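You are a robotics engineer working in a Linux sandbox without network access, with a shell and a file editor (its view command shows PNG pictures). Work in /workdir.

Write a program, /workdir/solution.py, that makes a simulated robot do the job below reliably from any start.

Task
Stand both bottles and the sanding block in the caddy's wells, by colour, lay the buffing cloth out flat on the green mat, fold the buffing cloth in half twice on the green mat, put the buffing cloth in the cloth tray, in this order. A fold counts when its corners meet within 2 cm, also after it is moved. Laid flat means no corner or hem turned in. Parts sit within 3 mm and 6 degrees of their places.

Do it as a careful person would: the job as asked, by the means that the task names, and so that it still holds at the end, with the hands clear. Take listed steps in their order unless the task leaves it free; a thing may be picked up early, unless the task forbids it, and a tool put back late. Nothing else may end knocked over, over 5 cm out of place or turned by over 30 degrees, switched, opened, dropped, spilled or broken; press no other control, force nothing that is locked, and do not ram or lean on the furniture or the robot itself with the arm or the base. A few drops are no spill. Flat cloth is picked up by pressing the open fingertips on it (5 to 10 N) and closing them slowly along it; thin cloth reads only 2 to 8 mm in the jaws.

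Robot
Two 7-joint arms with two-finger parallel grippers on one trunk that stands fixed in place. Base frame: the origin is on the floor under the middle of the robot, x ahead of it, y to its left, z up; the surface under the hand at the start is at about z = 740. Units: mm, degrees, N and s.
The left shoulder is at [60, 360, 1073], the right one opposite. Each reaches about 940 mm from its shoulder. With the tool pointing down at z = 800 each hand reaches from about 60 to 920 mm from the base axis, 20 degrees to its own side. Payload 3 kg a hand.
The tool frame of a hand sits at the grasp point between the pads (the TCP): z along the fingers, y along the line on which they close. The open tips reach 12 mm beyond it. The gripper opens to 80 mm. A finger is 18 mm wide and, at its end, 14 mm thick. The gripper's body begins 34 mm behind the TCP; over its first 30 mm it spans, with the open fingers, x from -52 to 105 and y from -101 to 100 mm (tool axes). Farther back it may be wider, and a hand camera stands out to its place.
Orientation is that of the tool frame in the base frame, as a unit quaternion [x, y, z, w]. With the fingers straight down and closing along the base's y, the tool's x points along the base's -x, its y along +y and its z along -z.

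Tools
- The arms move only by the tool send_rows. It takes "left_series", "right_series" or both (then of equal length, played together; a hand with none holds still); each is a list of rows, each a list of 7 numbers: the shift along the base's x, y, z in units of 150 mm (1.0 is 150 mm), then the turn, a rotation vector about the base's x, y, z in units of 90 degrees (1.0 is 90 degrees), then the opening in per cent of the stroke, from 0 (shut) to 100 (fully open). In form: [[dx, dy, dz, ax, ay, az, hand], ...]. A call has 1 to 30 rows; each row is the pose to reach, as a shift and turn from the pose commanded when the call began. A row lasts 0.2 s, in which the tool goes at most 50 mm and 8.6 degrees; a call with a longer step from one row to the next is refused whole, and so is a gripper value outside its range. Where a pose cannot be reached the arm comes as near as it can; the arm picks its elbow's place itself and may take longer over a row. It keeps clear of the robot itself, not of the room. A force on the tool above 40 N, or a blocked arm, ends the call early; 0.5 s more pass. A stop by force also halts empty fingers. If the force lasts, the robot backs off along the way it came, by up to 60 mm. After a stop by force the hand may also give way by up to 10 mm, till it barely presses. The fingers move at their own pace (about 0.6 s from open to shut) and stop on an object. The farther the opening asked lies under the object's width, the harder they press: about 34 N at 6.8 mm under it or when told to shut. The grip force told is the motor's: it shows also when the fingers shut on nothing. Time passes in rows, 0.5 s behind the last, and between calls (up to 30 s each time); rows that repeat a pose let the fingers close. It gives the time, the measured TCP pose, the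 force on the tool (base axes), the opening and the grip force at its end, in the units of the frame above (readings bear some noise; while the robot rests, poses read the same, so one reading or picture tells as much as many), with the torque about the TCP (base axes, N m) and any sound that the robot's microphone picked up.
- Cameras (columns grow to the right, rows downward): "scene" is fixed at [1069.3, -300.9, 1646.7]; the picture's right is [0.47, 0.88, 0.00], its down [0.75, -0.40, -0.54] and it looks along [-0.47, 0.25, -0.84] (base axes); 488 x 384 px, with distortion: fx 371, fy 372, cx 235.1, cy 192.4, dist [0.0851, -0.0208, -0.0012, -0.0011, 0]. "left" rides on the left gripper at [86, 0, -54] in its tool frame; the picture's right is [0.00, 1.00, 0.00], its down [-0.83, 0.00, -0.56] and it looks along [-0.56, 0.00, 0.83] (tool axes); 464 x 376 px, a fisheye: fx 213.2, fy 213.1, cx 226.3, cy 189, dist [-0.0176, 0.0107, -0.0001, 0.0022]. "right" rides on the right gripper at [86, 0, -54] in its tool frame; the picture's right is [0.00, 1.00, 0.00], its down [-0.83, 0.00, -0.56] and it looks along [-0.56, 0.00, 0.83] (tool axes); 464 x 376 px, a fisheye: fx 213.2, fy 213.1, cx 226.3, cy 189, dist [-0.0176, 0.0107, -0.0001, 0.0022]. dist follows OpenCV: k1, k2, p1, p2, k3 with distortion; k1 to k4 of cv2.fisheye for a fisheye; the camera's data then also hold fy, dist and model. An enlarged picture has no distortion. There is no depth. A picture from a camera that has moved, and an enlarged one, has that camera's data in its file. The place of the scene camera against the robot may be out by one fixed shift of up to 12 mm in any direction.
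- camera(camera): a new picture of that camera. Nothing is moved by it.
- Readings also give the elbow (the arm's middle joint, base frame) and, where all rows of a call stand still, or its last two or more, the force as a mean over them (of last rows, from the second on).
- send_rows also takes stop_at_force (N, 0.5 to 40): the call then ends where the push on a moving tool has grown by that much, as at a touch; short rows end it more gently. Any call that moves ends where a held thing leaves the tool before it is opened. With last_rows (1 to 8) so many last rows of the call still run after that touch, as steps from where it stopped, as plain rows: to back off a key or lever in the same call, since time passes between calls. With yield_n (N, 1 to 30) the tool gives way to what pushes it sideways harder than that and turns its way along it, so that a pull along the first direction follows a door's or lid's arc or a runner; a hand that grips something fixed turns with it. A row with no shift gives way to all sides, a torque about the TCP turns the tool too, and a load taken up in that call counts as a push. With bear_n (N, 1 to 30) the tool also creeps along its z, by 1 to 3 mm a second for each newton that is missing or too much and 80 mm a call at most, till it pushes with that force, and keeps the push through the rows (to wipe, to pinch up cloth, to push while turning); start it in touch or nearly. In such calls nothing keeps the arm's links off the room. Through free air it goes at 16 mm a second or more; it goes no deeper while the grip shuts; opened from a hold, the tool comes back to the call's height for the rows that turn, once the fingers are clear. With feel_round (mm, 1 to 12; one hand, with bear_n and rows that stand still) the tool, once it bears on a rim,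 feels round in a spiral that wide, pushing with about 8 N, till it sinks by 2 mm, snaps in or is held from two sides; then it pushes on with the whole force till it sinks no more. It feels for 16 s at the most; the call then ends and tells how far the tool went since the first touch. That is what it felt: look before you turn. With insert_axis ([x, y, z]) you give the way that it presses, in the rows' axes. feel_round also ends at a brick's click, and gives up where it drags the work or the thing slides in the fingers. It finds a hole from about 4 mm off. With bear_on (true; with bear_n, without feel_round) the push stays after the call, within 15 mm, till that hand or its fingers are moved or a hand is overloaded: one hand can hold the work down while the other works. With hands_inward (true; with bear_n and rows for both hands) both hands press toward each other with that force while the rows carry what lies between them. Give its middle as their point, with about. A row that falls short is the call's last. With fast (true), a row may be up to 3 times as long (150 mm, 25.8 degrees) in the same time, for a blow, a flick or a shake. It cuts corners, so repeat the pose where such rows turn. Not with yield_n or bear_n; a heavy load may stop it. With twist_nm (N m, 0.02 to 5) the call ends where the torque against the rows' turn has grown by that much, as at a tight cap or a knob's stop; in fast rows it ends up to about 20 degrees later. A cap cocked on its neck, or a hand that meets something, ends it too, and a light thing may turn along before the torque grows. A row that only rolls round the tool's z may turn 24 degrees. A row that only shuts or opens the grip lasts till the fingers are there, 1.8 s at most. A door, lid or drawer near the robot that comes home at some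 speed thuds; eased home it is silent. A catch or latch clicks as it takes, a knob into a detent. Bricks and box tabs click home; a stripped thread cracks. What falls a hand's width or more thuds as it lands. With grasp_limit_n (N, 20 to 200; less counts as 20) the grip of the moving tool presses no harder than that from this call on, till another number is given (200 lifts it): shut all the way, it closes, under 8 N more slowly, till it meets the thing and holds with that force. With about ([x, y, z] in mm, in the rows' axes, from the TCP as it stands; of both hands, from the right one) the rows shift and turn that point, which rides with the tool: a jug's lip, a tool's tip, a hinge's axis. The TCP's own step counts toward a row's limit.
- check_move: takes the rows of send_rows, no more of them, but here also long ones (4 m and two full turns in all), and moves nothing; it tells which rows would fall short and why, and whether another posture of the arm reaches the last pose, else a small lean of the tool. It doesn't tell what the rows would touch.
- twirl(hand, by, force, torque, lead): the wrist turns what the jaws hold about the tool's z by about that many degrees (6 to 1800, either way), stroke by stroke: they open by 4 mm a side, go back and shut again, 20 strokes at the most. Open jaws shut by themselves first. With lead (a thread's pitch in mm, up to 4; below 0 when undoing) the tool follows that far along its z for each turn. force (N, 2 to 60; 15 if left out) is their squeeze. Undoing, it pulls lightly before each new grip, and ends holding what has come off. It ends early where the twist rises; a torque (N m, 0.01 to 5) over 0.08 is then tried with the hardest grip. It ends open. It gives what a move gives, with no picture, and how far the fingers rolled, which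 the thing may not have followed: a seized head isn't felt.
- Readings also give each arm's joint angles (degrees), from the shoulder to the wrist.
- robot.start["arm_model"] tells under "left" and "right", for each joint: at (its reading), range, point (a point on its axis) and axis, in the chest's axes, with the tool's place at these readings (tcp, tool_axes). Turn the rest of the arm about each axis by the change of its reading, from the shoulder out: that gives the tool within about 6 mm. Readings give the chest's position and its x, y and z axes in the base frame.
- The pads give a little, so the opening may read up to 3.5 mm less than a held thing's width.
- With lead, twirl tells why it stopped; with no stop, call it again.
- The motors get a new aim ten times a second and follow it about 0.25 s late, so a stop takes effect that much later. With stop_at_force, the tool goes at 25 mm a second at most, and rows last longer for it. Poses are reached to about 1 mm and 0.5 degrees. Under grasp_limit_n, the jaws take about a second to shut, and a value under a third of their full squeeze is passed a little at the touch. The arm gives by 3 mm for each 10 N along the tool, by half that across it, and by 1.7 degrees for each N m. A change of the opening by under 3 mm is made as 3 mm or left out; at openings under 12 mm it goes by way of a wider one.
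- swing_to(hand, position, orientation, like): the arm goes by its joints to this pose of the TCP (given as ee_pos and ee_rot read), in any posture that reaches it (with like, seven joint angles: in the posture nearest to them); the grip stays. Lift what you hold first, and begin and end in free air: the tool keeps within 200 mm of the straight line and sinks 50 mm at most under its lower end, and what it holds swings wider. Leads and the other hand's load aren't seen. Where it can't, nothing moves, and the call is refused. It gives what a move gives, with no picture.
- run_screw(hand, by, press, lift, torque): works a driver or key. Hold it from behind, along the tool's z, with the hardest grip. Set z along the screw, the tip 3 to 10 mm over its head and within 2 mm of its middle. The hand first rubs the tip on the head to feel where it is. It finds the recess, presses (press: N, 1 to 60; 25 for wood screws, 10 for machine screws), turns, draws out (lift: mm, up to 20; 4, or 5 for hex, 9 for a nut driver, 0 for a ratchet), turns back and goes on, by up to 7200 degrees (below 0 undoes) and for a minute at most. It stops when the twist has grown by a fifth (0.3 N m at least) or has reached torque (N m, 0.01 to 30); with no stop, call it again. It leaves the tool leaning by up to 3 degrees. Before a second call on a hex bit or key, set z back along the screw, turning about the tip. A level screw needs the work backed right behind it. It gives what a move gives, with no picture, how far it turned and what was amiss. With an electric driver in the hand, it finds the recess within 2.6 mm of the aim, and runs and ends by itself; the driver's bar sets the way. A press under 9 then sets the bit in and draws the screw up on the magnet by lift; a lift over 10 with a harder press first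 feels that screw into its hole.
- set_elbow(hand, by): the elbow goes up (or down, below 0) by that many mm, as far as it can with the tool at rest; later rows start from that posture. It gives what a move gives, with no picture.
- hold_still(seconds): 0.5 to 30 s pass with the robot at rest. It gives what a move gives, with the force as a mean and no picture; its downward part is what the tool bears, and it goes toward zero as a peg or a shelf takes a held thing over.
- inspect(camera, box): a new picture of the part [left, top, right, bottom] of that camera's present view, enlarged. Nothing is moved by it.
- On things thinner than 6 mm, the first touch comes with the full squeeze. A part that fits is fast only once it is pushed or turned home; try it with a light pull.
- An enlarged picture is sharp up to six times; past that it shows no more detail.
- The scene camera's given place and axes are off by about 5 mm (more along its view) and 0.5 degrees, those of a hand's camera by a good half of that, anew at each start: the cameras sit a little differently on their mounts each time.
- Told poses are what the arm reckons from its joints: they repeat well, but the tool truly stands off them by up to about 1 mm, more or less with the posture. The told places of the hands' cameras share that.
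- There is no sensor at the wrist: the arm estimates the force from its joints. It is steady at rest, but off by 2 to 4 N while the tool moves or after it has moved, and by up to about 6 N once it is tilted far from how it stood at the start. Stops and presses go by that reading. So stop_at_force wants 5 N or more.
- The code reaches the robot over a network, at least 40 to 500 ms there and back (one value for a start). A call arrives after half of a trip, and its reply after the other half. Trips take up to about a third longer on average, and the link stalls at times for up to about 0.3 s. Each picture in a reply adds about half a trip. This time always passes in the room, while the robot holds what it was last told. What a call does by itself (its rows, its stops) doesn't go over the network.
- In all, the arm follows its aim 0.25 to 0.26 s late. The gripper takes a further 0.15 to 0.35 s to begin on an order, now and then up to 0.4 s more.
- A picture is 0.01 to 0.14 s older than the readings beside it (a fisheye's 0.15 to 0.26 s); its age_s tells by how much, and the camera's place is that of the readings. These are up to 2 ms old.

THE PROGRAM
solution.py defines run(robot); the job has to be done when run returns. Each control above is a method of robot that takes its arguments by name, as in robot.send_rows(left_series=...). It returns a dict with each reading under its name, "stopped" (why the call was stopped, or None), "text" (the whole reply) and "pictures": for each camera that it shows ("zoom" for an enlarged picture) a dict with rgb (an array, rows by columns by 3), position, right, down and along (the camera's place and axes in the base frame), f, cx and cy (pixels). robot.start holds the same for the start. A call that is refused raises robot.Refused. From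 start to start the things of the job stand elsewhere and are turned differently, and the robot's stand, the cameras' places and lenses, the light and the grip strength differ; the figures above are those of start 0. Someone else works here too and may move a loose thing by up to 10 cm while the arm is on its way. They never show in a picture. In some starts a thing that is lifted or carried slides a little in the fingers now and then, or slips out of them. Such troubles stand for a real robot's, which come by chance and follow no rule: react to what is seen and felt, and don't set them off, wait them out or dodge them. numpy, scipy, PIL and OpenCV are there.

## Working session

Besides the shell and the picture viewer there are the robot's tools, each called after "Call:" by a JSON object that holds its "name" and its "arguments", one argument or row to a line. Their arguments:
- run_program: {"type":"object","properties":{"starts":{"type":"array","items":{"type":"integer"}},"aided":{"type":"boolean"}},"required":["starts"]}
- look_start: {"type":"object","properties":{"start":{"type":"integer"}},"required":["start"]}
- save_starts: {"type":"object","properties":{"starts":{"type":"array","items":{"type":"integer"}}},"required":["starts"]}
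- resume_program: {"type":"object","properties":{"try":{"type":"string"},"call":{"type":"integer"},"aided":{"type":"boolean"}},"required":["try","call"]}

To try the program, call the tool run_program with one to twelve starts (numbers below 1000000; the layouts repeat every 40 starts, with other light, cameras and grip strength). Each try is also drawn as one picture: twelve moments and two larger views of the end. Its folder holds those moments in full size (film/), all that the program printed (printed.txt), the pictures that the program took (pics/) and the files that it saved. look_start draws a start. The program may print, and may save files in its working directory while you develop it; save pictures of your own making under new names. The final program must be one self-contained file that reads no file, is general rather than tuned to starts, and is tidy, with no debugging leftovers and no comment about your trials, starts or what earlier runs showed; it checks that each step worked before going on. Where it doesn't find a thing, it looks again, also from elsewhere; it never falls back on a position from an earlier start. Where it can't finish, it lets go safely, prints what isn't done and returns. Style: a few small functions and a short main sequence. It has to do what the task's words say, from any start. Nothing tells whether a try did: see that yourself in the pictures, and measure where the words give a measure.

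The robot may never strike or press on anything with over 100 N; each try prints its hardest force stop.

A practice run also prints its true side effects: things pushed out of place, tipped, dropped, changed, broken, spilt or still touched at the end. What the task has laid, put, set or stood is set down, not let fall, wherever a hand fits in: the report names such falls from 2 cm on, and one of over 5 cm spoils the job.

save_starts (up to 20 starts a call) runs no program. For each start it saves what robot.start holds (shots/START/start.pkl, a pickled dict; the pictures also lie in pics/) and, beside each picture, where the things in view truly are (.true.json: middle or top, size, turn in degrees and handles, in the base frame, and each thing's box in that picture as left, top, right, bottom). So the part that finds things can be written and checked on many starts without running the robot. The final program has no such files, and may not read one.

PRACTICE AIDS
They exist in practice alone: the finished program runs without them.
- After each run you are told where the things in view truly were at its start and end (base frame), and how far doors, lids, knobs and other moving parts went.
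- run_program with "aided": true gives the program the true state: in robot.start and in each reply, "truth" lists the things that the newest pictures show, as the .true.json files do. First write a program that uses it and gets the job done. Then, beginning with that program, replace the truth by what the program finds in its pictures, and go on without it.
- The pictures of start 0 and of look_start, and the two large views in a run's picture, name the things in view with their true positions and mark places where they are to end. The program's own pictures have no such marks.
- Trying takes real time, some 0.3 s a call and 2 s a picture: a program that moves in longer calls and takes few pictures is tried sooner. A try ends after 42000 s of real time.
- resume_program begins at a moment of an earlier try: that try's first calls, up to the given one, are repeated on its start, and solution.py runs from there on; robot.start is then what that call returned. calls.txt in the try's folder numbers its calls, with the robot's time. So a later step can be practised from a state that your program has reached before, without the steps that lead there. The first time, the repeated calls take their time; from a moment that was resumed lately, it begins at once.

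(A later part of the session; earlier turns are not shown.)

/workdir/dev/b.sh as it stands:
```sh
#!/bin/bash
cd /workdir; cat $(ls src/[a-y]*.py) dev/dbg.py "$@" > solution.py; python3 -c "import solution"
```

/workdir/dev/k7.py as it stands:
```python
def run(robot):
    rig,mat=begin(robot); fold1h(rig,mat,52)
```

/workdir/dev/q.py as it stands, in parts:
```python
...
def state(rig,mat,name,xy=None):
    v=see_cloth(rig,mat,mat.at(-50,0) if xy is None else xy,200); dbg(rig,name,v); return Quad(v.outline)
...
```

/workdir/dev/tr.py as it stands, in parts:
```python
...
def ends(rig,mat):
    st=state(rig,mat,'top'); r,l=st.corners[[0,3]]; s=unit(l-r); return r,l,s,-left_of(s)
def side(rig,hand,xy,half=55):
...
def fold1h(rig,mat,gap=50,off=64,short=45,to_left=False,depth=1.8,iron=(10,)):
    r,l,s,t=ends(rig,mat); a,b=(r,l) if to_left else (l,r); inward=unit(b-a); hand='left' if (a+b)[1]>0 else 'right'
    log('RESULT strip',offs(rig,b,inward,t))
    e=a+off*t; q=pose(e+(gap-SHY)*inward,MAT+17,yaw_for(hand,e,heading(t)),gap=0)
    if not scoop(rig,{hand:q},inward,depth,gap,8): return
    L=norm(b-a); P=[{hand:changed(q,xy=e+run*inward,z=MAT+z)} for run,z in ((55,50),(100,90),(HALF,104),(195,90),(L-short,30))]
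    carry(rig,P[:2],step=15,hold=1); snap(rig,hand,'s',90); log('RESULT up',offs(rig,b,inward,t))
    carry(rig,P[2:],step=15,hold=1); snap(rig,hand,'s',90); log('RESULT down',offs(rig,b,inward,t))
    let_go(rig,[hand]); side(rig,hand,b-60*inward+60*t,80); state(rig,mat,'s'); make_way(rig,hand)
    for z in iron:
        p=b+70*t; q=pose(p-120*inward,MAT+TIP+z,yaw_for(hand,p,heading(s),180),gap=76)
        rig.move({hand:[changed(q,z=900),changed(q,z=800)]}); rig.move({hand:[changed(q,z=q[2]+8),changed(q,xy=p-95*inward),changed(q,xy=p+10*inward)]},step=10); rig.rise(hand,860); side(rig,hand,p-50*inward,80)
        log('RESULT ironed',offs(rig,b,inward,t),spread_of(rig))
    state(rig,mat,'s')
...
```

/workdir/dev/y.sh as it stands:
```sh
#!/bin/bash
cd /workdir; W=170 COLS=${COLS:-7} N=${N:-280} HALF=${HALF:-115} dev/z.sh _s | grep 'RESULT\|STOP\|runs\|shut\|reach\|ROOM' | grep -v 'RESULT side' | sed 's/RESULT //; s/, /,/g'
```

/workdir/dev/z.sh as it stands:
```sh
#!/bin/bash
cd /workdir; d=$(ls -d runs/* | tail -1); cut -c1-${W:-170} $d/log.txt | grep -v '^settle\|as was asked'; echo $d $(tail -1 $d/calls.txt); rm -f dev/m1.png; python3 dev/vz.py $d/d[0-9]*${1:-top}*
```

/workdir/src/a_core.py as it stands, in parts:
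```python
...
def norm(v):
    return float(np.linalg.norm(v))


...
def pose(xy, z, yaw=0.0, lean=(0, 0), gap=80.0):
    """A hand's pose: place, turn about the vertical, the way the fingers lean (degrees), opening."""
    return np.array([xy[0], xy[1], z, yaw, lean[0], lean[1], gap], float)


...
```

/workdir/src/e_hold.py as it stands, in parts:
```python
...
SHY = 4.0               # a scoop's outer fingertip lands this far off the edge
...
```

Call:
{"name": "resume_program", "arguments": {
  "try": "090_start15",
  "call": 98,
  "aided": true
}}

```text
start 15: the program ran to its end; ended at 327 s after 35 calls; force stops 0; side effects: none; picture: runs/104_start15/film.png
truly, at the start (base frame, mm): polish bottle middle [963.0, -307.0, 790.0], turned 12.0 degrees; sealant bottle middle [617.0, -353.0, 786.0], turned -155.0 degrees; sanding block middle [695.0, -257.0, 763.0], turned -53.0 degrees; buffing cloth middle [751.0, 13.0, 763.0], its own corners [[817.0, -12.0, 743.0], [830.0, 68.0, 770.0], [699.0, -29.0, 749.0], [746.0, -82.0, 745.0]], 22% lying open; green mat top [724.0, 32.0, 742.0], turned 98.0 degrees; cloth tray top [680.0, 388.0, 744.0], turned 114.0 degrees; cloth tray middle [680.0, 388.0, 752.0], turned 114.0 degrees; right lamp cluster middle [679.0, -565.0, 804.0], turned 98.0 degrees; red plug middle [767.0, -482.0, 746.0], turned 98.0 degrees; polishing caddy middle [830.0, -226.0, 754.0], turned -172.0 degrees; red plug middle [773.0, -532.0, 746.0], turned 98.0 degrees
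truly, at the end (base frame, mm): polish bottle middle [963.0, -307.0, 790.0], turned 12.0 degrees; sealant bottle middle [617.0, -353.0, 786.0], turned -155.0 degrees; sanding block middle [695.0, -257.0, 763.0], turned -53.0 degrees; buffing cloth middle [640.0, -25.0, 749.0], its own corners [[607.0, -120.0, 772.0], [594.0, -113.0, 743.0], [608.0, -118.0, 743.0], [560.0, 60.0, 745.0]], 31% lying open; green mat top [724.0, 32.0, 742.0], turned 98.0 degrees; cloth tray top [680.0, 388.0, 744.0], turned 114.0 degrees; polishing caddy middle [830.0, -226.0, 754.0], turned -172.0 degrees
```

```bash
cd /workdir && dev/y.sh
```

```text
strip [(-286,-8,1),(-8,8,0),(-1,19,1),(-293,-1,1)]
level left [[1.3,-39.0],[0.4,-31.0],[0.1,-20.0],[-0.2,-8.0]]
  STOP call 18 stopped in row 13 (left hand): the held thing left the tool; the commanded pose is now the measured one
end [(-22,5.0)]
  shut [3.2] call 20
up [(-236,47,81),(-8,8,0),(-1,19,0),(-293,0,4)]
down [(-86,45,12),(-8,8,0),(-1,19,0),(-211,-10,0)]
ironed [(1,18,29),(-8,6,0),(-1,19,0),(-184,-4,2)] (186,188)
runs/104_start15 133 326.4 s inspect
```

View /workdir/dev/m1.png

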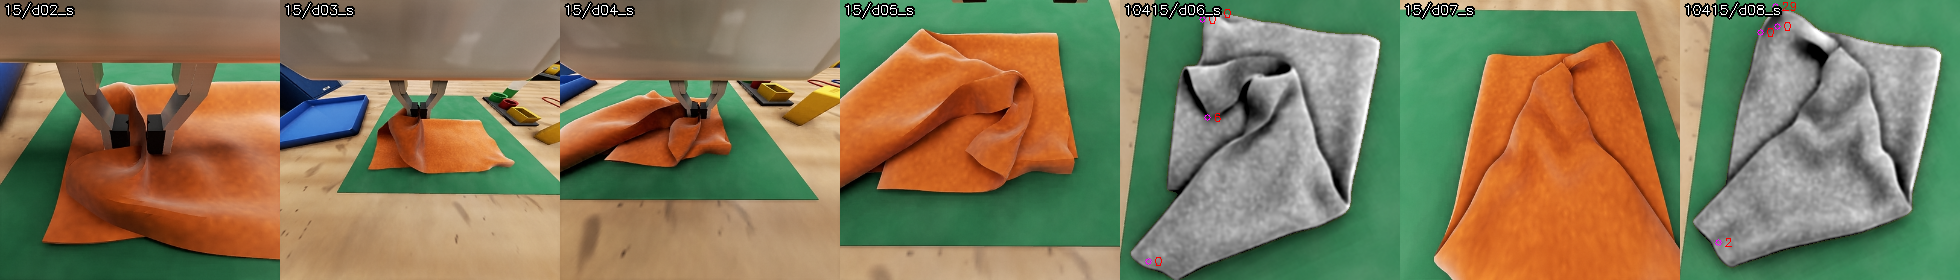

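```bash
cd /workdir && python3 - <<'EOF'
s=open('dev/tr.py').read()
s=s.replace("st=state(rig,mat,'top'); r,l=st","st=rig.st=state(rig,mat,'top'); r,l=st")
s=s.replace("e=a+off*t; q=pose(e+(gap-SHY)*inward","e=a+off*t; o=rig.st.outline; o=o[np.abs((o-e)@t)<12]; e=e+((o-e)@inward).min()*inward; b=b+(((o-b)@inward).max())*inward; q=pose(e+(gap-6)*inward")
s=s.replace("L=norm(b-a); P=","L=(b-e)@inward; P=")
open('dev/tr.py','w').write(s)
EOF
cat dev/tr.py dev/k7.py > dev/k8.py; dev/b.sh dev/q.py dev/k8.py
```

```text
(no output)
```

Call:
{"name": "resume_program", "arguments": {
  "try": "090_start15",
  "call": 98,
  "aided": true
}}

```text
start 15: the program ran to its end; ended at 324 s after 33 calls; force stops 0; side effects: none; picture: runs/105_start15/film.png
truly, at the start (base frame, mm): polish bottle middle [963.0, -307.0, 790.0], turned 12.0 degrees; sealant bottle middle [617.0, -353.0, 786.0], turned -155.0 degrees; sanding block middle [695.0, -257.0, 763.0], turned -53.0 degrees; buffing cloth middle [751.0, 13.0, 763.0], its own corners [[817.0, -12.0, 743.0], [830.0, 68.0, 770.0], [699.0, -29.0, 749.0], [746.0, -82.0, 745.0]], 22% lying open; green mat top [724.0, 32.0, 742.0], turned 98.0 degrees; cloth tray top [680.0, 388.0, 744.0], turned 114.0 degrees; cloth tray middle [680.0, 388.0, 752.0], turned 114.0 degrees; right lamp cluster middle [679.0, -565.0, 804.0], turned 98.0 degrees; red plug middle [767.0, -482.0, 746.0], turned 98.0 degrees; polishing caddy middle [830.0, -226.0, 754.0], turned -172.0 degrees; red plug middle [773.0, -532.0, 746.0], turned 98.0 degrees
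truly, at the end (base frame, mm): polish bottle middle [963.0, -307.0, 790.0], turned 12.0 degrees; sealant bottle middle [617.0, -353.0, 786.0], turned -155.0 degrees; sanding block middle [695.0, -257.0, 763.0], turned -53.0 degrees; buffing cloth middle [641.0, -20.0, 749.0], its own corners [[573.0, -98.0, 763.0], [591.0, -113.0, 743.0], [608.0, -118.0, 743.0], [570.0, 54.0, 745.0]], 31% lying open; green mat top [724.0, 32.0, 742.0], turned 98.0 degrees; cloth tray top [680.0, 388.0, 744.0], turned 114.0 degrees; polishing caddy middle [830.0, -226.0, 754.0], turned -172.0 degrees
```

```bash
cd /workdir && dev/y.sh
```

```text
strip [(-286,-8,1),(-8,8,0),(-1,19,1),(-293,-1,1)]
level left [[1.7,-19.0],[1.7,-19.0],[1.6,-6.0]]
end [(-10,10.2)]
  shut [10.4] call 18
up [(-242,8,86),(-7,8,0),(0,19,1),(-208,3,1)]
down [(-31,-9,28),(-7,8,0),(0,19,0),(-200,-2,0)]
ironed [(-25,-13,20),(-7,3,0),(0,19,0),(-176,5,2)] (176,176)
runs/105_start15 131 324.1 s inspect
```

View /workdir/dev/m1.png

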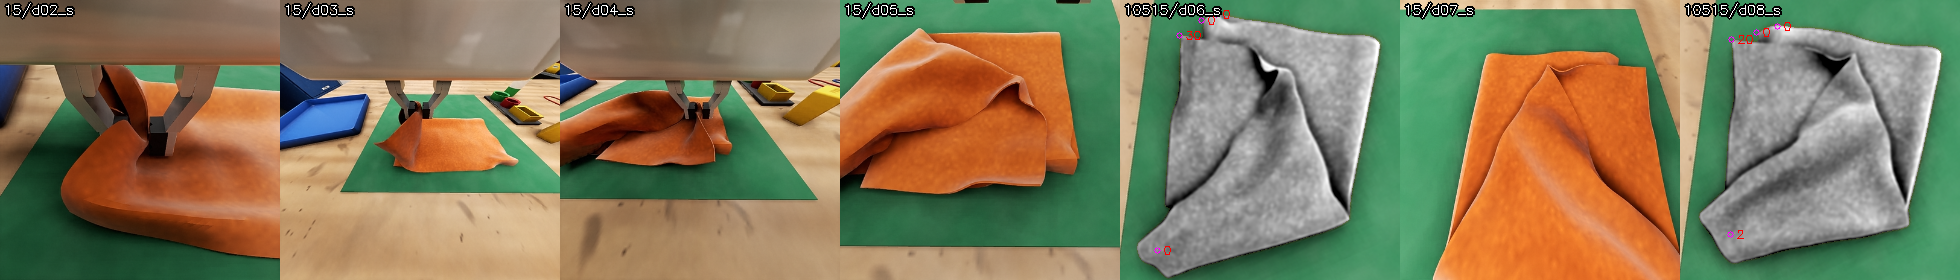

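```bash
cd /workdir; wc -l src/*.py dev/*.py; cat src/a_core.py
```

```text
   288 src/a_core.py
   186 src/b_see.py
   212 src/c1_partsee.py
   204 src/c2_parts.py
   153 src/d_clothsee.py
   133 src/e_hold.py
   196 src/f_spread.py
   155 src/g_fold.py
   116 dev/base.py
    23 dev/col.py
    71 dev/dbg.py
    17 dev/dg.py
    23 dev/e1.py
     7 dev/e10.py
    27 dev/e2.py
    19 dev/e3.py
    32 dev/e4.py
     9 dev/e5.py
    13 dev/e6.py
    19 dev/e7.py
    15 dev/e8.py
     8 dev/e9.py
    10 dev/ed.py
     8 dev/f1.py
    23 dev/f2.py
    37 dev/f3.py
    34 dev/f4.py
    34 dev/f5.py
    33 dev/f6.py
    25 dev/f7.py
    32 dev/f8.py
    18 dev/f9.py
    22 dev/g1.py
    22 dev/g2.py
    27 dev/g3.py
    16 dev/g4.py
    22 dev/g5.py
    23 dev/g6.py
    18 dev/g7.py
    20 dev/g8.py
    28 dev/h1.py
    12 dev/h2.py
    16 dev/h3.py
    22 dev/h4.py
     7 dev/h5.py
    15 dev/h6.py
    15 dev/h7.py
    20 dev/h8.py
    24 dev/h9.py
    24 dev/i1.py
    24 dev/i2.py
    17 dev/j1.py
    13 dev/j2.py
    13 dev/j3.py
    19 dev/j4.py
    16 dev/j5.py
    19 dev/j6.py
    17 dev/j7.py
    16 dev/j8.py
     9 dev/k1.py
    16 dev/k2.py
    17 dev/k3.py
    21 dev/k4.py
    10 dev/k5.py
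     9 dev/k6.py
     2 dev/k7.py
    86 dev/k8.py
    21 dev/meas.py
    18 dev/mont.py
    32 dev/p2.py
    19 dev/p3.py
    31 dev/p4.py
    44 dev/q.py
    27 dev/t1.py
    11 dev/t10.py
     6 dev/t11.py
    20 dev/t12.py
     8 dev/t13.py
     7 dev/t14.py
    10 dev/t15.py
    27 dev/t2.py
     8 dev/t3.py
     7 dev/t4.py
     9 dev/t5.py
    10 dev/t6.py
     8 dev/t7.py
    19 dev/t8.py
     5 dev/t9.py
    15 dev/tab.py
    13 dev/tab2.py
    84 dev/tr.py
     3 dev/vp.py
    27 dev/vt.py
    16 dev/vz.py
  3362 total
import itertools
from functools import partial

import cv2
import numpy as np
from scipy import ndimage, optimize
from scipy.spatial.transform import Rotation as Rot

HANDS = ('left', 'right')
SIDE = {'left': 1, 'right': -1}
OTHER = {'left': 'right', 'right': 'left'}
SHOULDER = {h: np.array([60.0, 360.0 * SIDE[h], 1073.0]) for h in HANDS}
UPPER_ARM, FOREARM = 327.0, 393.0
ARM_SPAN = 703.0        # shoulder to wrist, a little short of the stretched arm
TIP = 12.0              # fingertips beyond the TCP
BENCH = 740.0
MAT, MAT_SIZE = 742.0, (380.0, 400.0)
CLOTH = 296.0           # side of the square cloth
HALF = CLOTH / 2
TRAY_SIZE, TRAY_FLOOR, TRAY_RIM = 210.0, 744.0, 765.0
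CLEAR = 1190.0          # TCP height above everything on the bench
LENS = np.array([86.0, 0.0, -54.0])     # hand camera in the tool frame
BODY = np.array([[(-23, -102, -105), (23, 102, -34)],       # boxes round the gripper, its camera and the wrist
                 [(-53, -24, -105), (105, 24, -49)], [(-62, -62, -280), (62, 62, -105)]])


class Failed(Exception):
    """A step could not be done."""


# ---------------------------------------------------------------- geometry

def first(entry):
    return entry[0]


def norm(v):
    return float(np.linalg.norm(v))


def unit(v):
    return np.asarray(v, float) / (norm(v) + 1e-9)


def wrap(angle, period=360):
    return (angle + period / 2) % period - period / 2


def heading(v):
    return float(np.degrees(np.arctan2(v[1], v[0])))


def way(angle):
    return np.array([np.cos(np.radians(angle)), np.sin(np.radians(angle))])


def left_of(v):
    return np.array([-v[1], v[0]])


class Rect:
    """A rectangle on the bench; its axis u points away from the robot, v to the left."""

    def __init__(self, centre, angle, size):
        quarter = round(angle / 90)
        self.centre, self.angle = np.asarray(centre[:2], float), angle - 90 * quarter
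        self.size = np.array(size[::-1] if quarter % 2 else size, float)
        self.axes = np.array([way(self.angle), way(self.angle + 90)])

    def at(self, u, v):
        return self.centre + np.array([u, v]) @ self.axes

    def local(self, xy):
        return (np.asarray(xy) - self.centre) @ self.axes.T

    def inset(self, xy):
        """How far inside the border points lie."""
        return (self.size / 2 - np.abs(self.local(xy))).min(-1)


def pose(xy, z, yaw=0.0, lean=(0, 0), gap=80.0):
    """A hand's pose: place, turn about the vertical, the way the fingers lean (degrees), opening."""
    return np.array([xy[0], xy[1], z, yaw, lean[0], lean[1], gap], float)


def changed(q, xy=None, z=None, yaw=None, lean=None, gap=None):
    q = q.copy()
    for where, value in ((slice(0, 2), xy), (2, z), (3, yaw), (slice(4, 6), lean), (6, gap)):
        if value is not None:
            q[where] = value
    return q


def tool_rot(q):
    return (Rot.from_rotvec([q[5], -q[4], 0], degrees=True) * Rot.from_euler('z', q[3], degrees=True)
            * Rot.from_quat([0, 1, 0, 0]))


def finger_way(q):
    tilt = np.radians(np.hypot(q[4], q[5]))
    return np.array([*unit(q[4:6]) * np.sin(tilt), -np.cos(tilt)])


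def outward(hand, xy):
    return unit(np.asarray(xy[:2]) - SHOULDER[hand][:2])


def nearer_hand(xy):
    return 'left' if xy[1] > 0 else 'right'


def stretch(hand, q):
    """Distance from the shoulder to the wrist that a pose needs."""
    axis = finger_way(q)
    v = q[:3] - 207 * axis - SHOULDER[hand]
    along = v @ axis
    return float(np.hypot(along, norm(v - along * axis) - 88))


def wrist_bend(hand, q):
    """Angle between the forearm and the fingers; near zero the wrist would have to spin round."""
    lean = q[4:6] @ outward(hand, q)
    wrist = [norm(q[:2] - SHOULDER[hand][:2]), q[2] - SHOULDER[hand][2]] + 207 * way(90 + lean) - 88 * way(lean)
    cosine = (norm(wrist) ** 2 + FOREARM ** 2 - UPPER_ARM ** 2) / (2 * norm(wrist) * FOREARM)
    return 78 + heading(wrist) - np.degrees(np.arccos(min(cosine, 1))) - lean


def body_height(q):
    """How high the lowest point of the hand, fingers apart, is over the bench."""
    return q[2] - BENCH + (BODY * tool_rot(q).as_matrix()[2]).min(1).sum(1).min()


def leaned_out(hand, q, span=ARM_SPAN):
    """The pose with the fingers leaning outward as far as the arm's length calls for, and lifted if it has to be."""
    best = q
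    for extra in range(1, 60):
        if stretch(hand, best) <= span:
            break
        trial = changed(q, lean=q[4:6] + extra * outward(hand, q))
        if stretch(hand, trial) > stretch(hand, best):
            break
        best = trial
    return q if best is q else changed(best, z=q[2] + max(0, 8 - body_height(best)))


def easy_yaw(hand, xy):
    """The yaw at which the last joint is in the middle of its range."""
    return heading(outward(hand, xy)) - 45 * SIDE[hand]


def yaw_for(hand, xy, yaw, period=360):
    return easy_yaw(hand, xy) + wrap(yaw - easy_yaw(hand, xy), period)


def clearance(q, points):
    """How near the hand comes to any of the points and, fingers apart, to the bench."""
    local = (points - q[:3]) @ tool_rot(q).as_matrix()
    local[:, 1] = np.abs(local[:, 1])
    pad = q[6] / 2
    boxes = np.array([[(-9, pad, -12), (9, pad + 15, TIP)], [(-12, pad, -34), (12, pad + 28, -12)], *BODY])
    outside = np.maximum(boxes[:, None, 0] - local, local - boxes[:, None, 1])
    return float(min(body_height(q), (np.linalg.norm(np.maximum(outside, 0), axis=2) + np.minimum(outside.max(2), 0)).min()))


def awkwardness(hand, q, obstacles):
    """A cost that is small for a roomy pose in easy reach, and over 100 for one that cannot be taken."""
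    room, far = clearance(q, obstacles), stretch(hand, q)
    twist = abs(q[3] - easy_yaw(hand, q))
    return (max(0, 20 - room) + 30 * max(0, 6 - room) + 0.2 * max(0, far - ARM_SPAN + 25) + 20 * max(0, far - ARM_SPAN)
            + 0.02 * twist + 4 * max(0, twist - 140) + 2 * max(0, 18 - wrist_bend(hand, q)))


# ---------------------------------------------------------------- the arms

def row(position, rotation, q):
    """The row that takes a hand from a position and rotation to a pose."""
    return [*((q[:3] - position) / 150).tolist(), *((tool_rot(q) * rotation.inv()).as_rotvec(degrees=True) / 90).tolist(),
            float(np.clip(q[6] / 0.8, 0, 100))]


class Rig:
    """Moves the hands through absolute poses and keeps the newest readings."""

    def __init__(self, robot):
        self.robot = robot
        self.read = robot.start
        self.mount = {h: np.zeros(6) for h in HANDS}
        self.obstacles = np.zeros((1, 3))
        self.aim = {h: self.measured(h, min(self.opening(h), 80.0)) for h in HANDS}

    def pos(self, hand):
        return np.array(self.read[hand + '_ee_pos'], float)

    def rot(self, hand):
        return Rot.from_quat(self.read[hand + '_ee_rot'])

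    def opening(self, hand):
        return float(self.read[hand + '_opening'])

    def measured(self, hand, gap):
        p, axis = self.pos(hand), self.rot(hand).apply([0, 0, 1])
        q = pose(p, p[2], 0, unit(axis[:2]) * np.degrees(np.arccos(np.clip(-axis[2], -1, 1))), gap)
        roll = (tool_rot(q).inv() * self.rot(hand)).as_rotvec(degrees=True)[2]
        return changed(q, yaw=yaw_for(hand, p, -roll))

    def trace(self, ways, step, span):
        """Poses, one a row, along straight lines through each hand's waypoints."""
        now = {h: self.measured(h, self.aim[h][6]) for h in ways}
        rows = {h: [] for h in ways}
        for i in range(max(len(w) for w in ways.values())):
            goal = {h: w[min(i, len(w) - 1)] for h, w in ways.items()}
            part = np.linspace(0, 1, 41)
            fine = {h: np.array([leaned_out(h, now[h] + (goal[h] - now[h]) * t, span) if t else now[h] for t in part])
                    for h in ways}
            cost = np.full(40, 1e-4)
            for path in fine.values():
                d = np.diff(path, axis=0)
                turn = np.hypot(d[:, 3], np.hypot(d[:, 4], d[:, 5])) + 0.3 * np.hypot(d[:, 4], d[:, 5])
                cost = np.maximum(cost, np.maximum(np.linalg.norm(d[:, :3], axis=1) / step, turn / 7.8))
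            run = np.r_[0, np.cumsum(cost)]
            marks = np.linspace(0, run[-1], int(np.ceil(run[-1])) + 1)[1:]
            for h, path in fine.items():
                rows[h] += list(np.array([np.interp(marks, run, column) for column in path.T]).T)
                now[h] = path[-1]
        return rows

    def move(self, ways, step=45.0, hold=0, exact=False, **options):
        """ways: {hand: [pose, ...]}. Unless exact, far hands lean outward. Returns why it was stopped, or None."""
        rows = {h: r + [r[-1]] * hold for h, r in self.trace(ways, step, np.inf if exact else ARM_SPAN).items()}
        for h in ways:
            least = min(1, clearance(self.measured(h, self.aim[h][6]), self.obstacles) - 1)
            if min(clearance(q, self.obstacles) for q in rows[h]) < least:
                log('  NO ROOM', h, min(rows[h], key=lambda q: clearance(q, self.obstacles)).round().tolist())
                return 'no room'
        base = {h: (self.pos(h), self.rot(h)) for h in ways}
        self.aim.update({h: w[-1].copy() for h, w in ways.items()})
        for begin in range(0, len(next(iter(rows.values()))), 30):
            series = {}
            for h in ways:
                part, (p, r) = rows[h][begin:begin + 30], base[h]
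                series[h + '_series'] = [row(p, r, q) for q in part]
                base[h] = (part[-1][:3], tool_rot(part[-1]))
            self.read = self.robot.send_rows(**series, **options)
            if self.read['stopped'] or any(norm(self.pos(h) - base[h][0]) > 9 for h in ways):
                return self.read['stopped'] or 'out of reach'
        return None

    def rise(self, hand, z):
        return self.move({hand: [changed(self.measured(hand, self.aim[hand][6]), z=z)]}, step=25, exact=True)

    def settle(self, hand, elbow=0):
        """In free air, swings an arm that is wound up or short of its aim into a plain posture,
        with the elbow this far inward."""
        joints, q = self.read[hand + '_joint angles'], leaned_out(hand, self.aim[hand])
        if abs(joints[2] + elbow) > 18 or abs(joints[4]) > 80 or norm(self.pos(hand) - q[:3]) > 9:
            out = heading(outward(hand, q))
            plain = [elbow - SIDE[hand] * out, joints[1], -elbow, joints[3], 0, 70, float(SIDE[hand] * (q[3] - out))]
            t = self.read['t']  # DBG
            try:
                self.read = self.robot.swing_to(hand=hand, position=q[:3].tolist(),
                                                orientation=tool_rot(q).as_quat().tolist(), like=plain)
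            except self.robot.Refused:
                self.aim[hand] = self.measured(hand, q[6])
            log('settle', hand, joints, '->', self.read[hand + '_joint angles'], round(self.read['t'] - t, 1), self.read['stopped'])

    def grip(self, hands, gaps, **options):
        """Takes the fingers through these openings, a row each, with the hands at rest."""
        rows = [[0, 0, 0, 0, 0, 0, float(g / 0.8)] for g in gaps]
        self.read = self.robot.send_rows(**{h + '_series': rows for h in hands}, **options)
        for h in hands:
            self.aim[h][6] = gaps[-1]
        return self.read['stopped']


def parked(hand):
    return pose((440, 420 * SIDE[hand]), CLEAR)


def park(rig, hands=HANDS):
    rig.move({h: [changed(rig.aim[h], z=max(rig.aim[h][2], 950)), parked(h)] for h in hands})
    for hand in hands:
        rig.settle(hand)


def make_way(rig, hand):
    """Parks the other hand, unless it is parked."""
    if norm(rig.aim[OTHER[hand]][:3] - parked(OTHER[hand])[:3]) > 1:
        park(rig, [OTHER[hand]])
```

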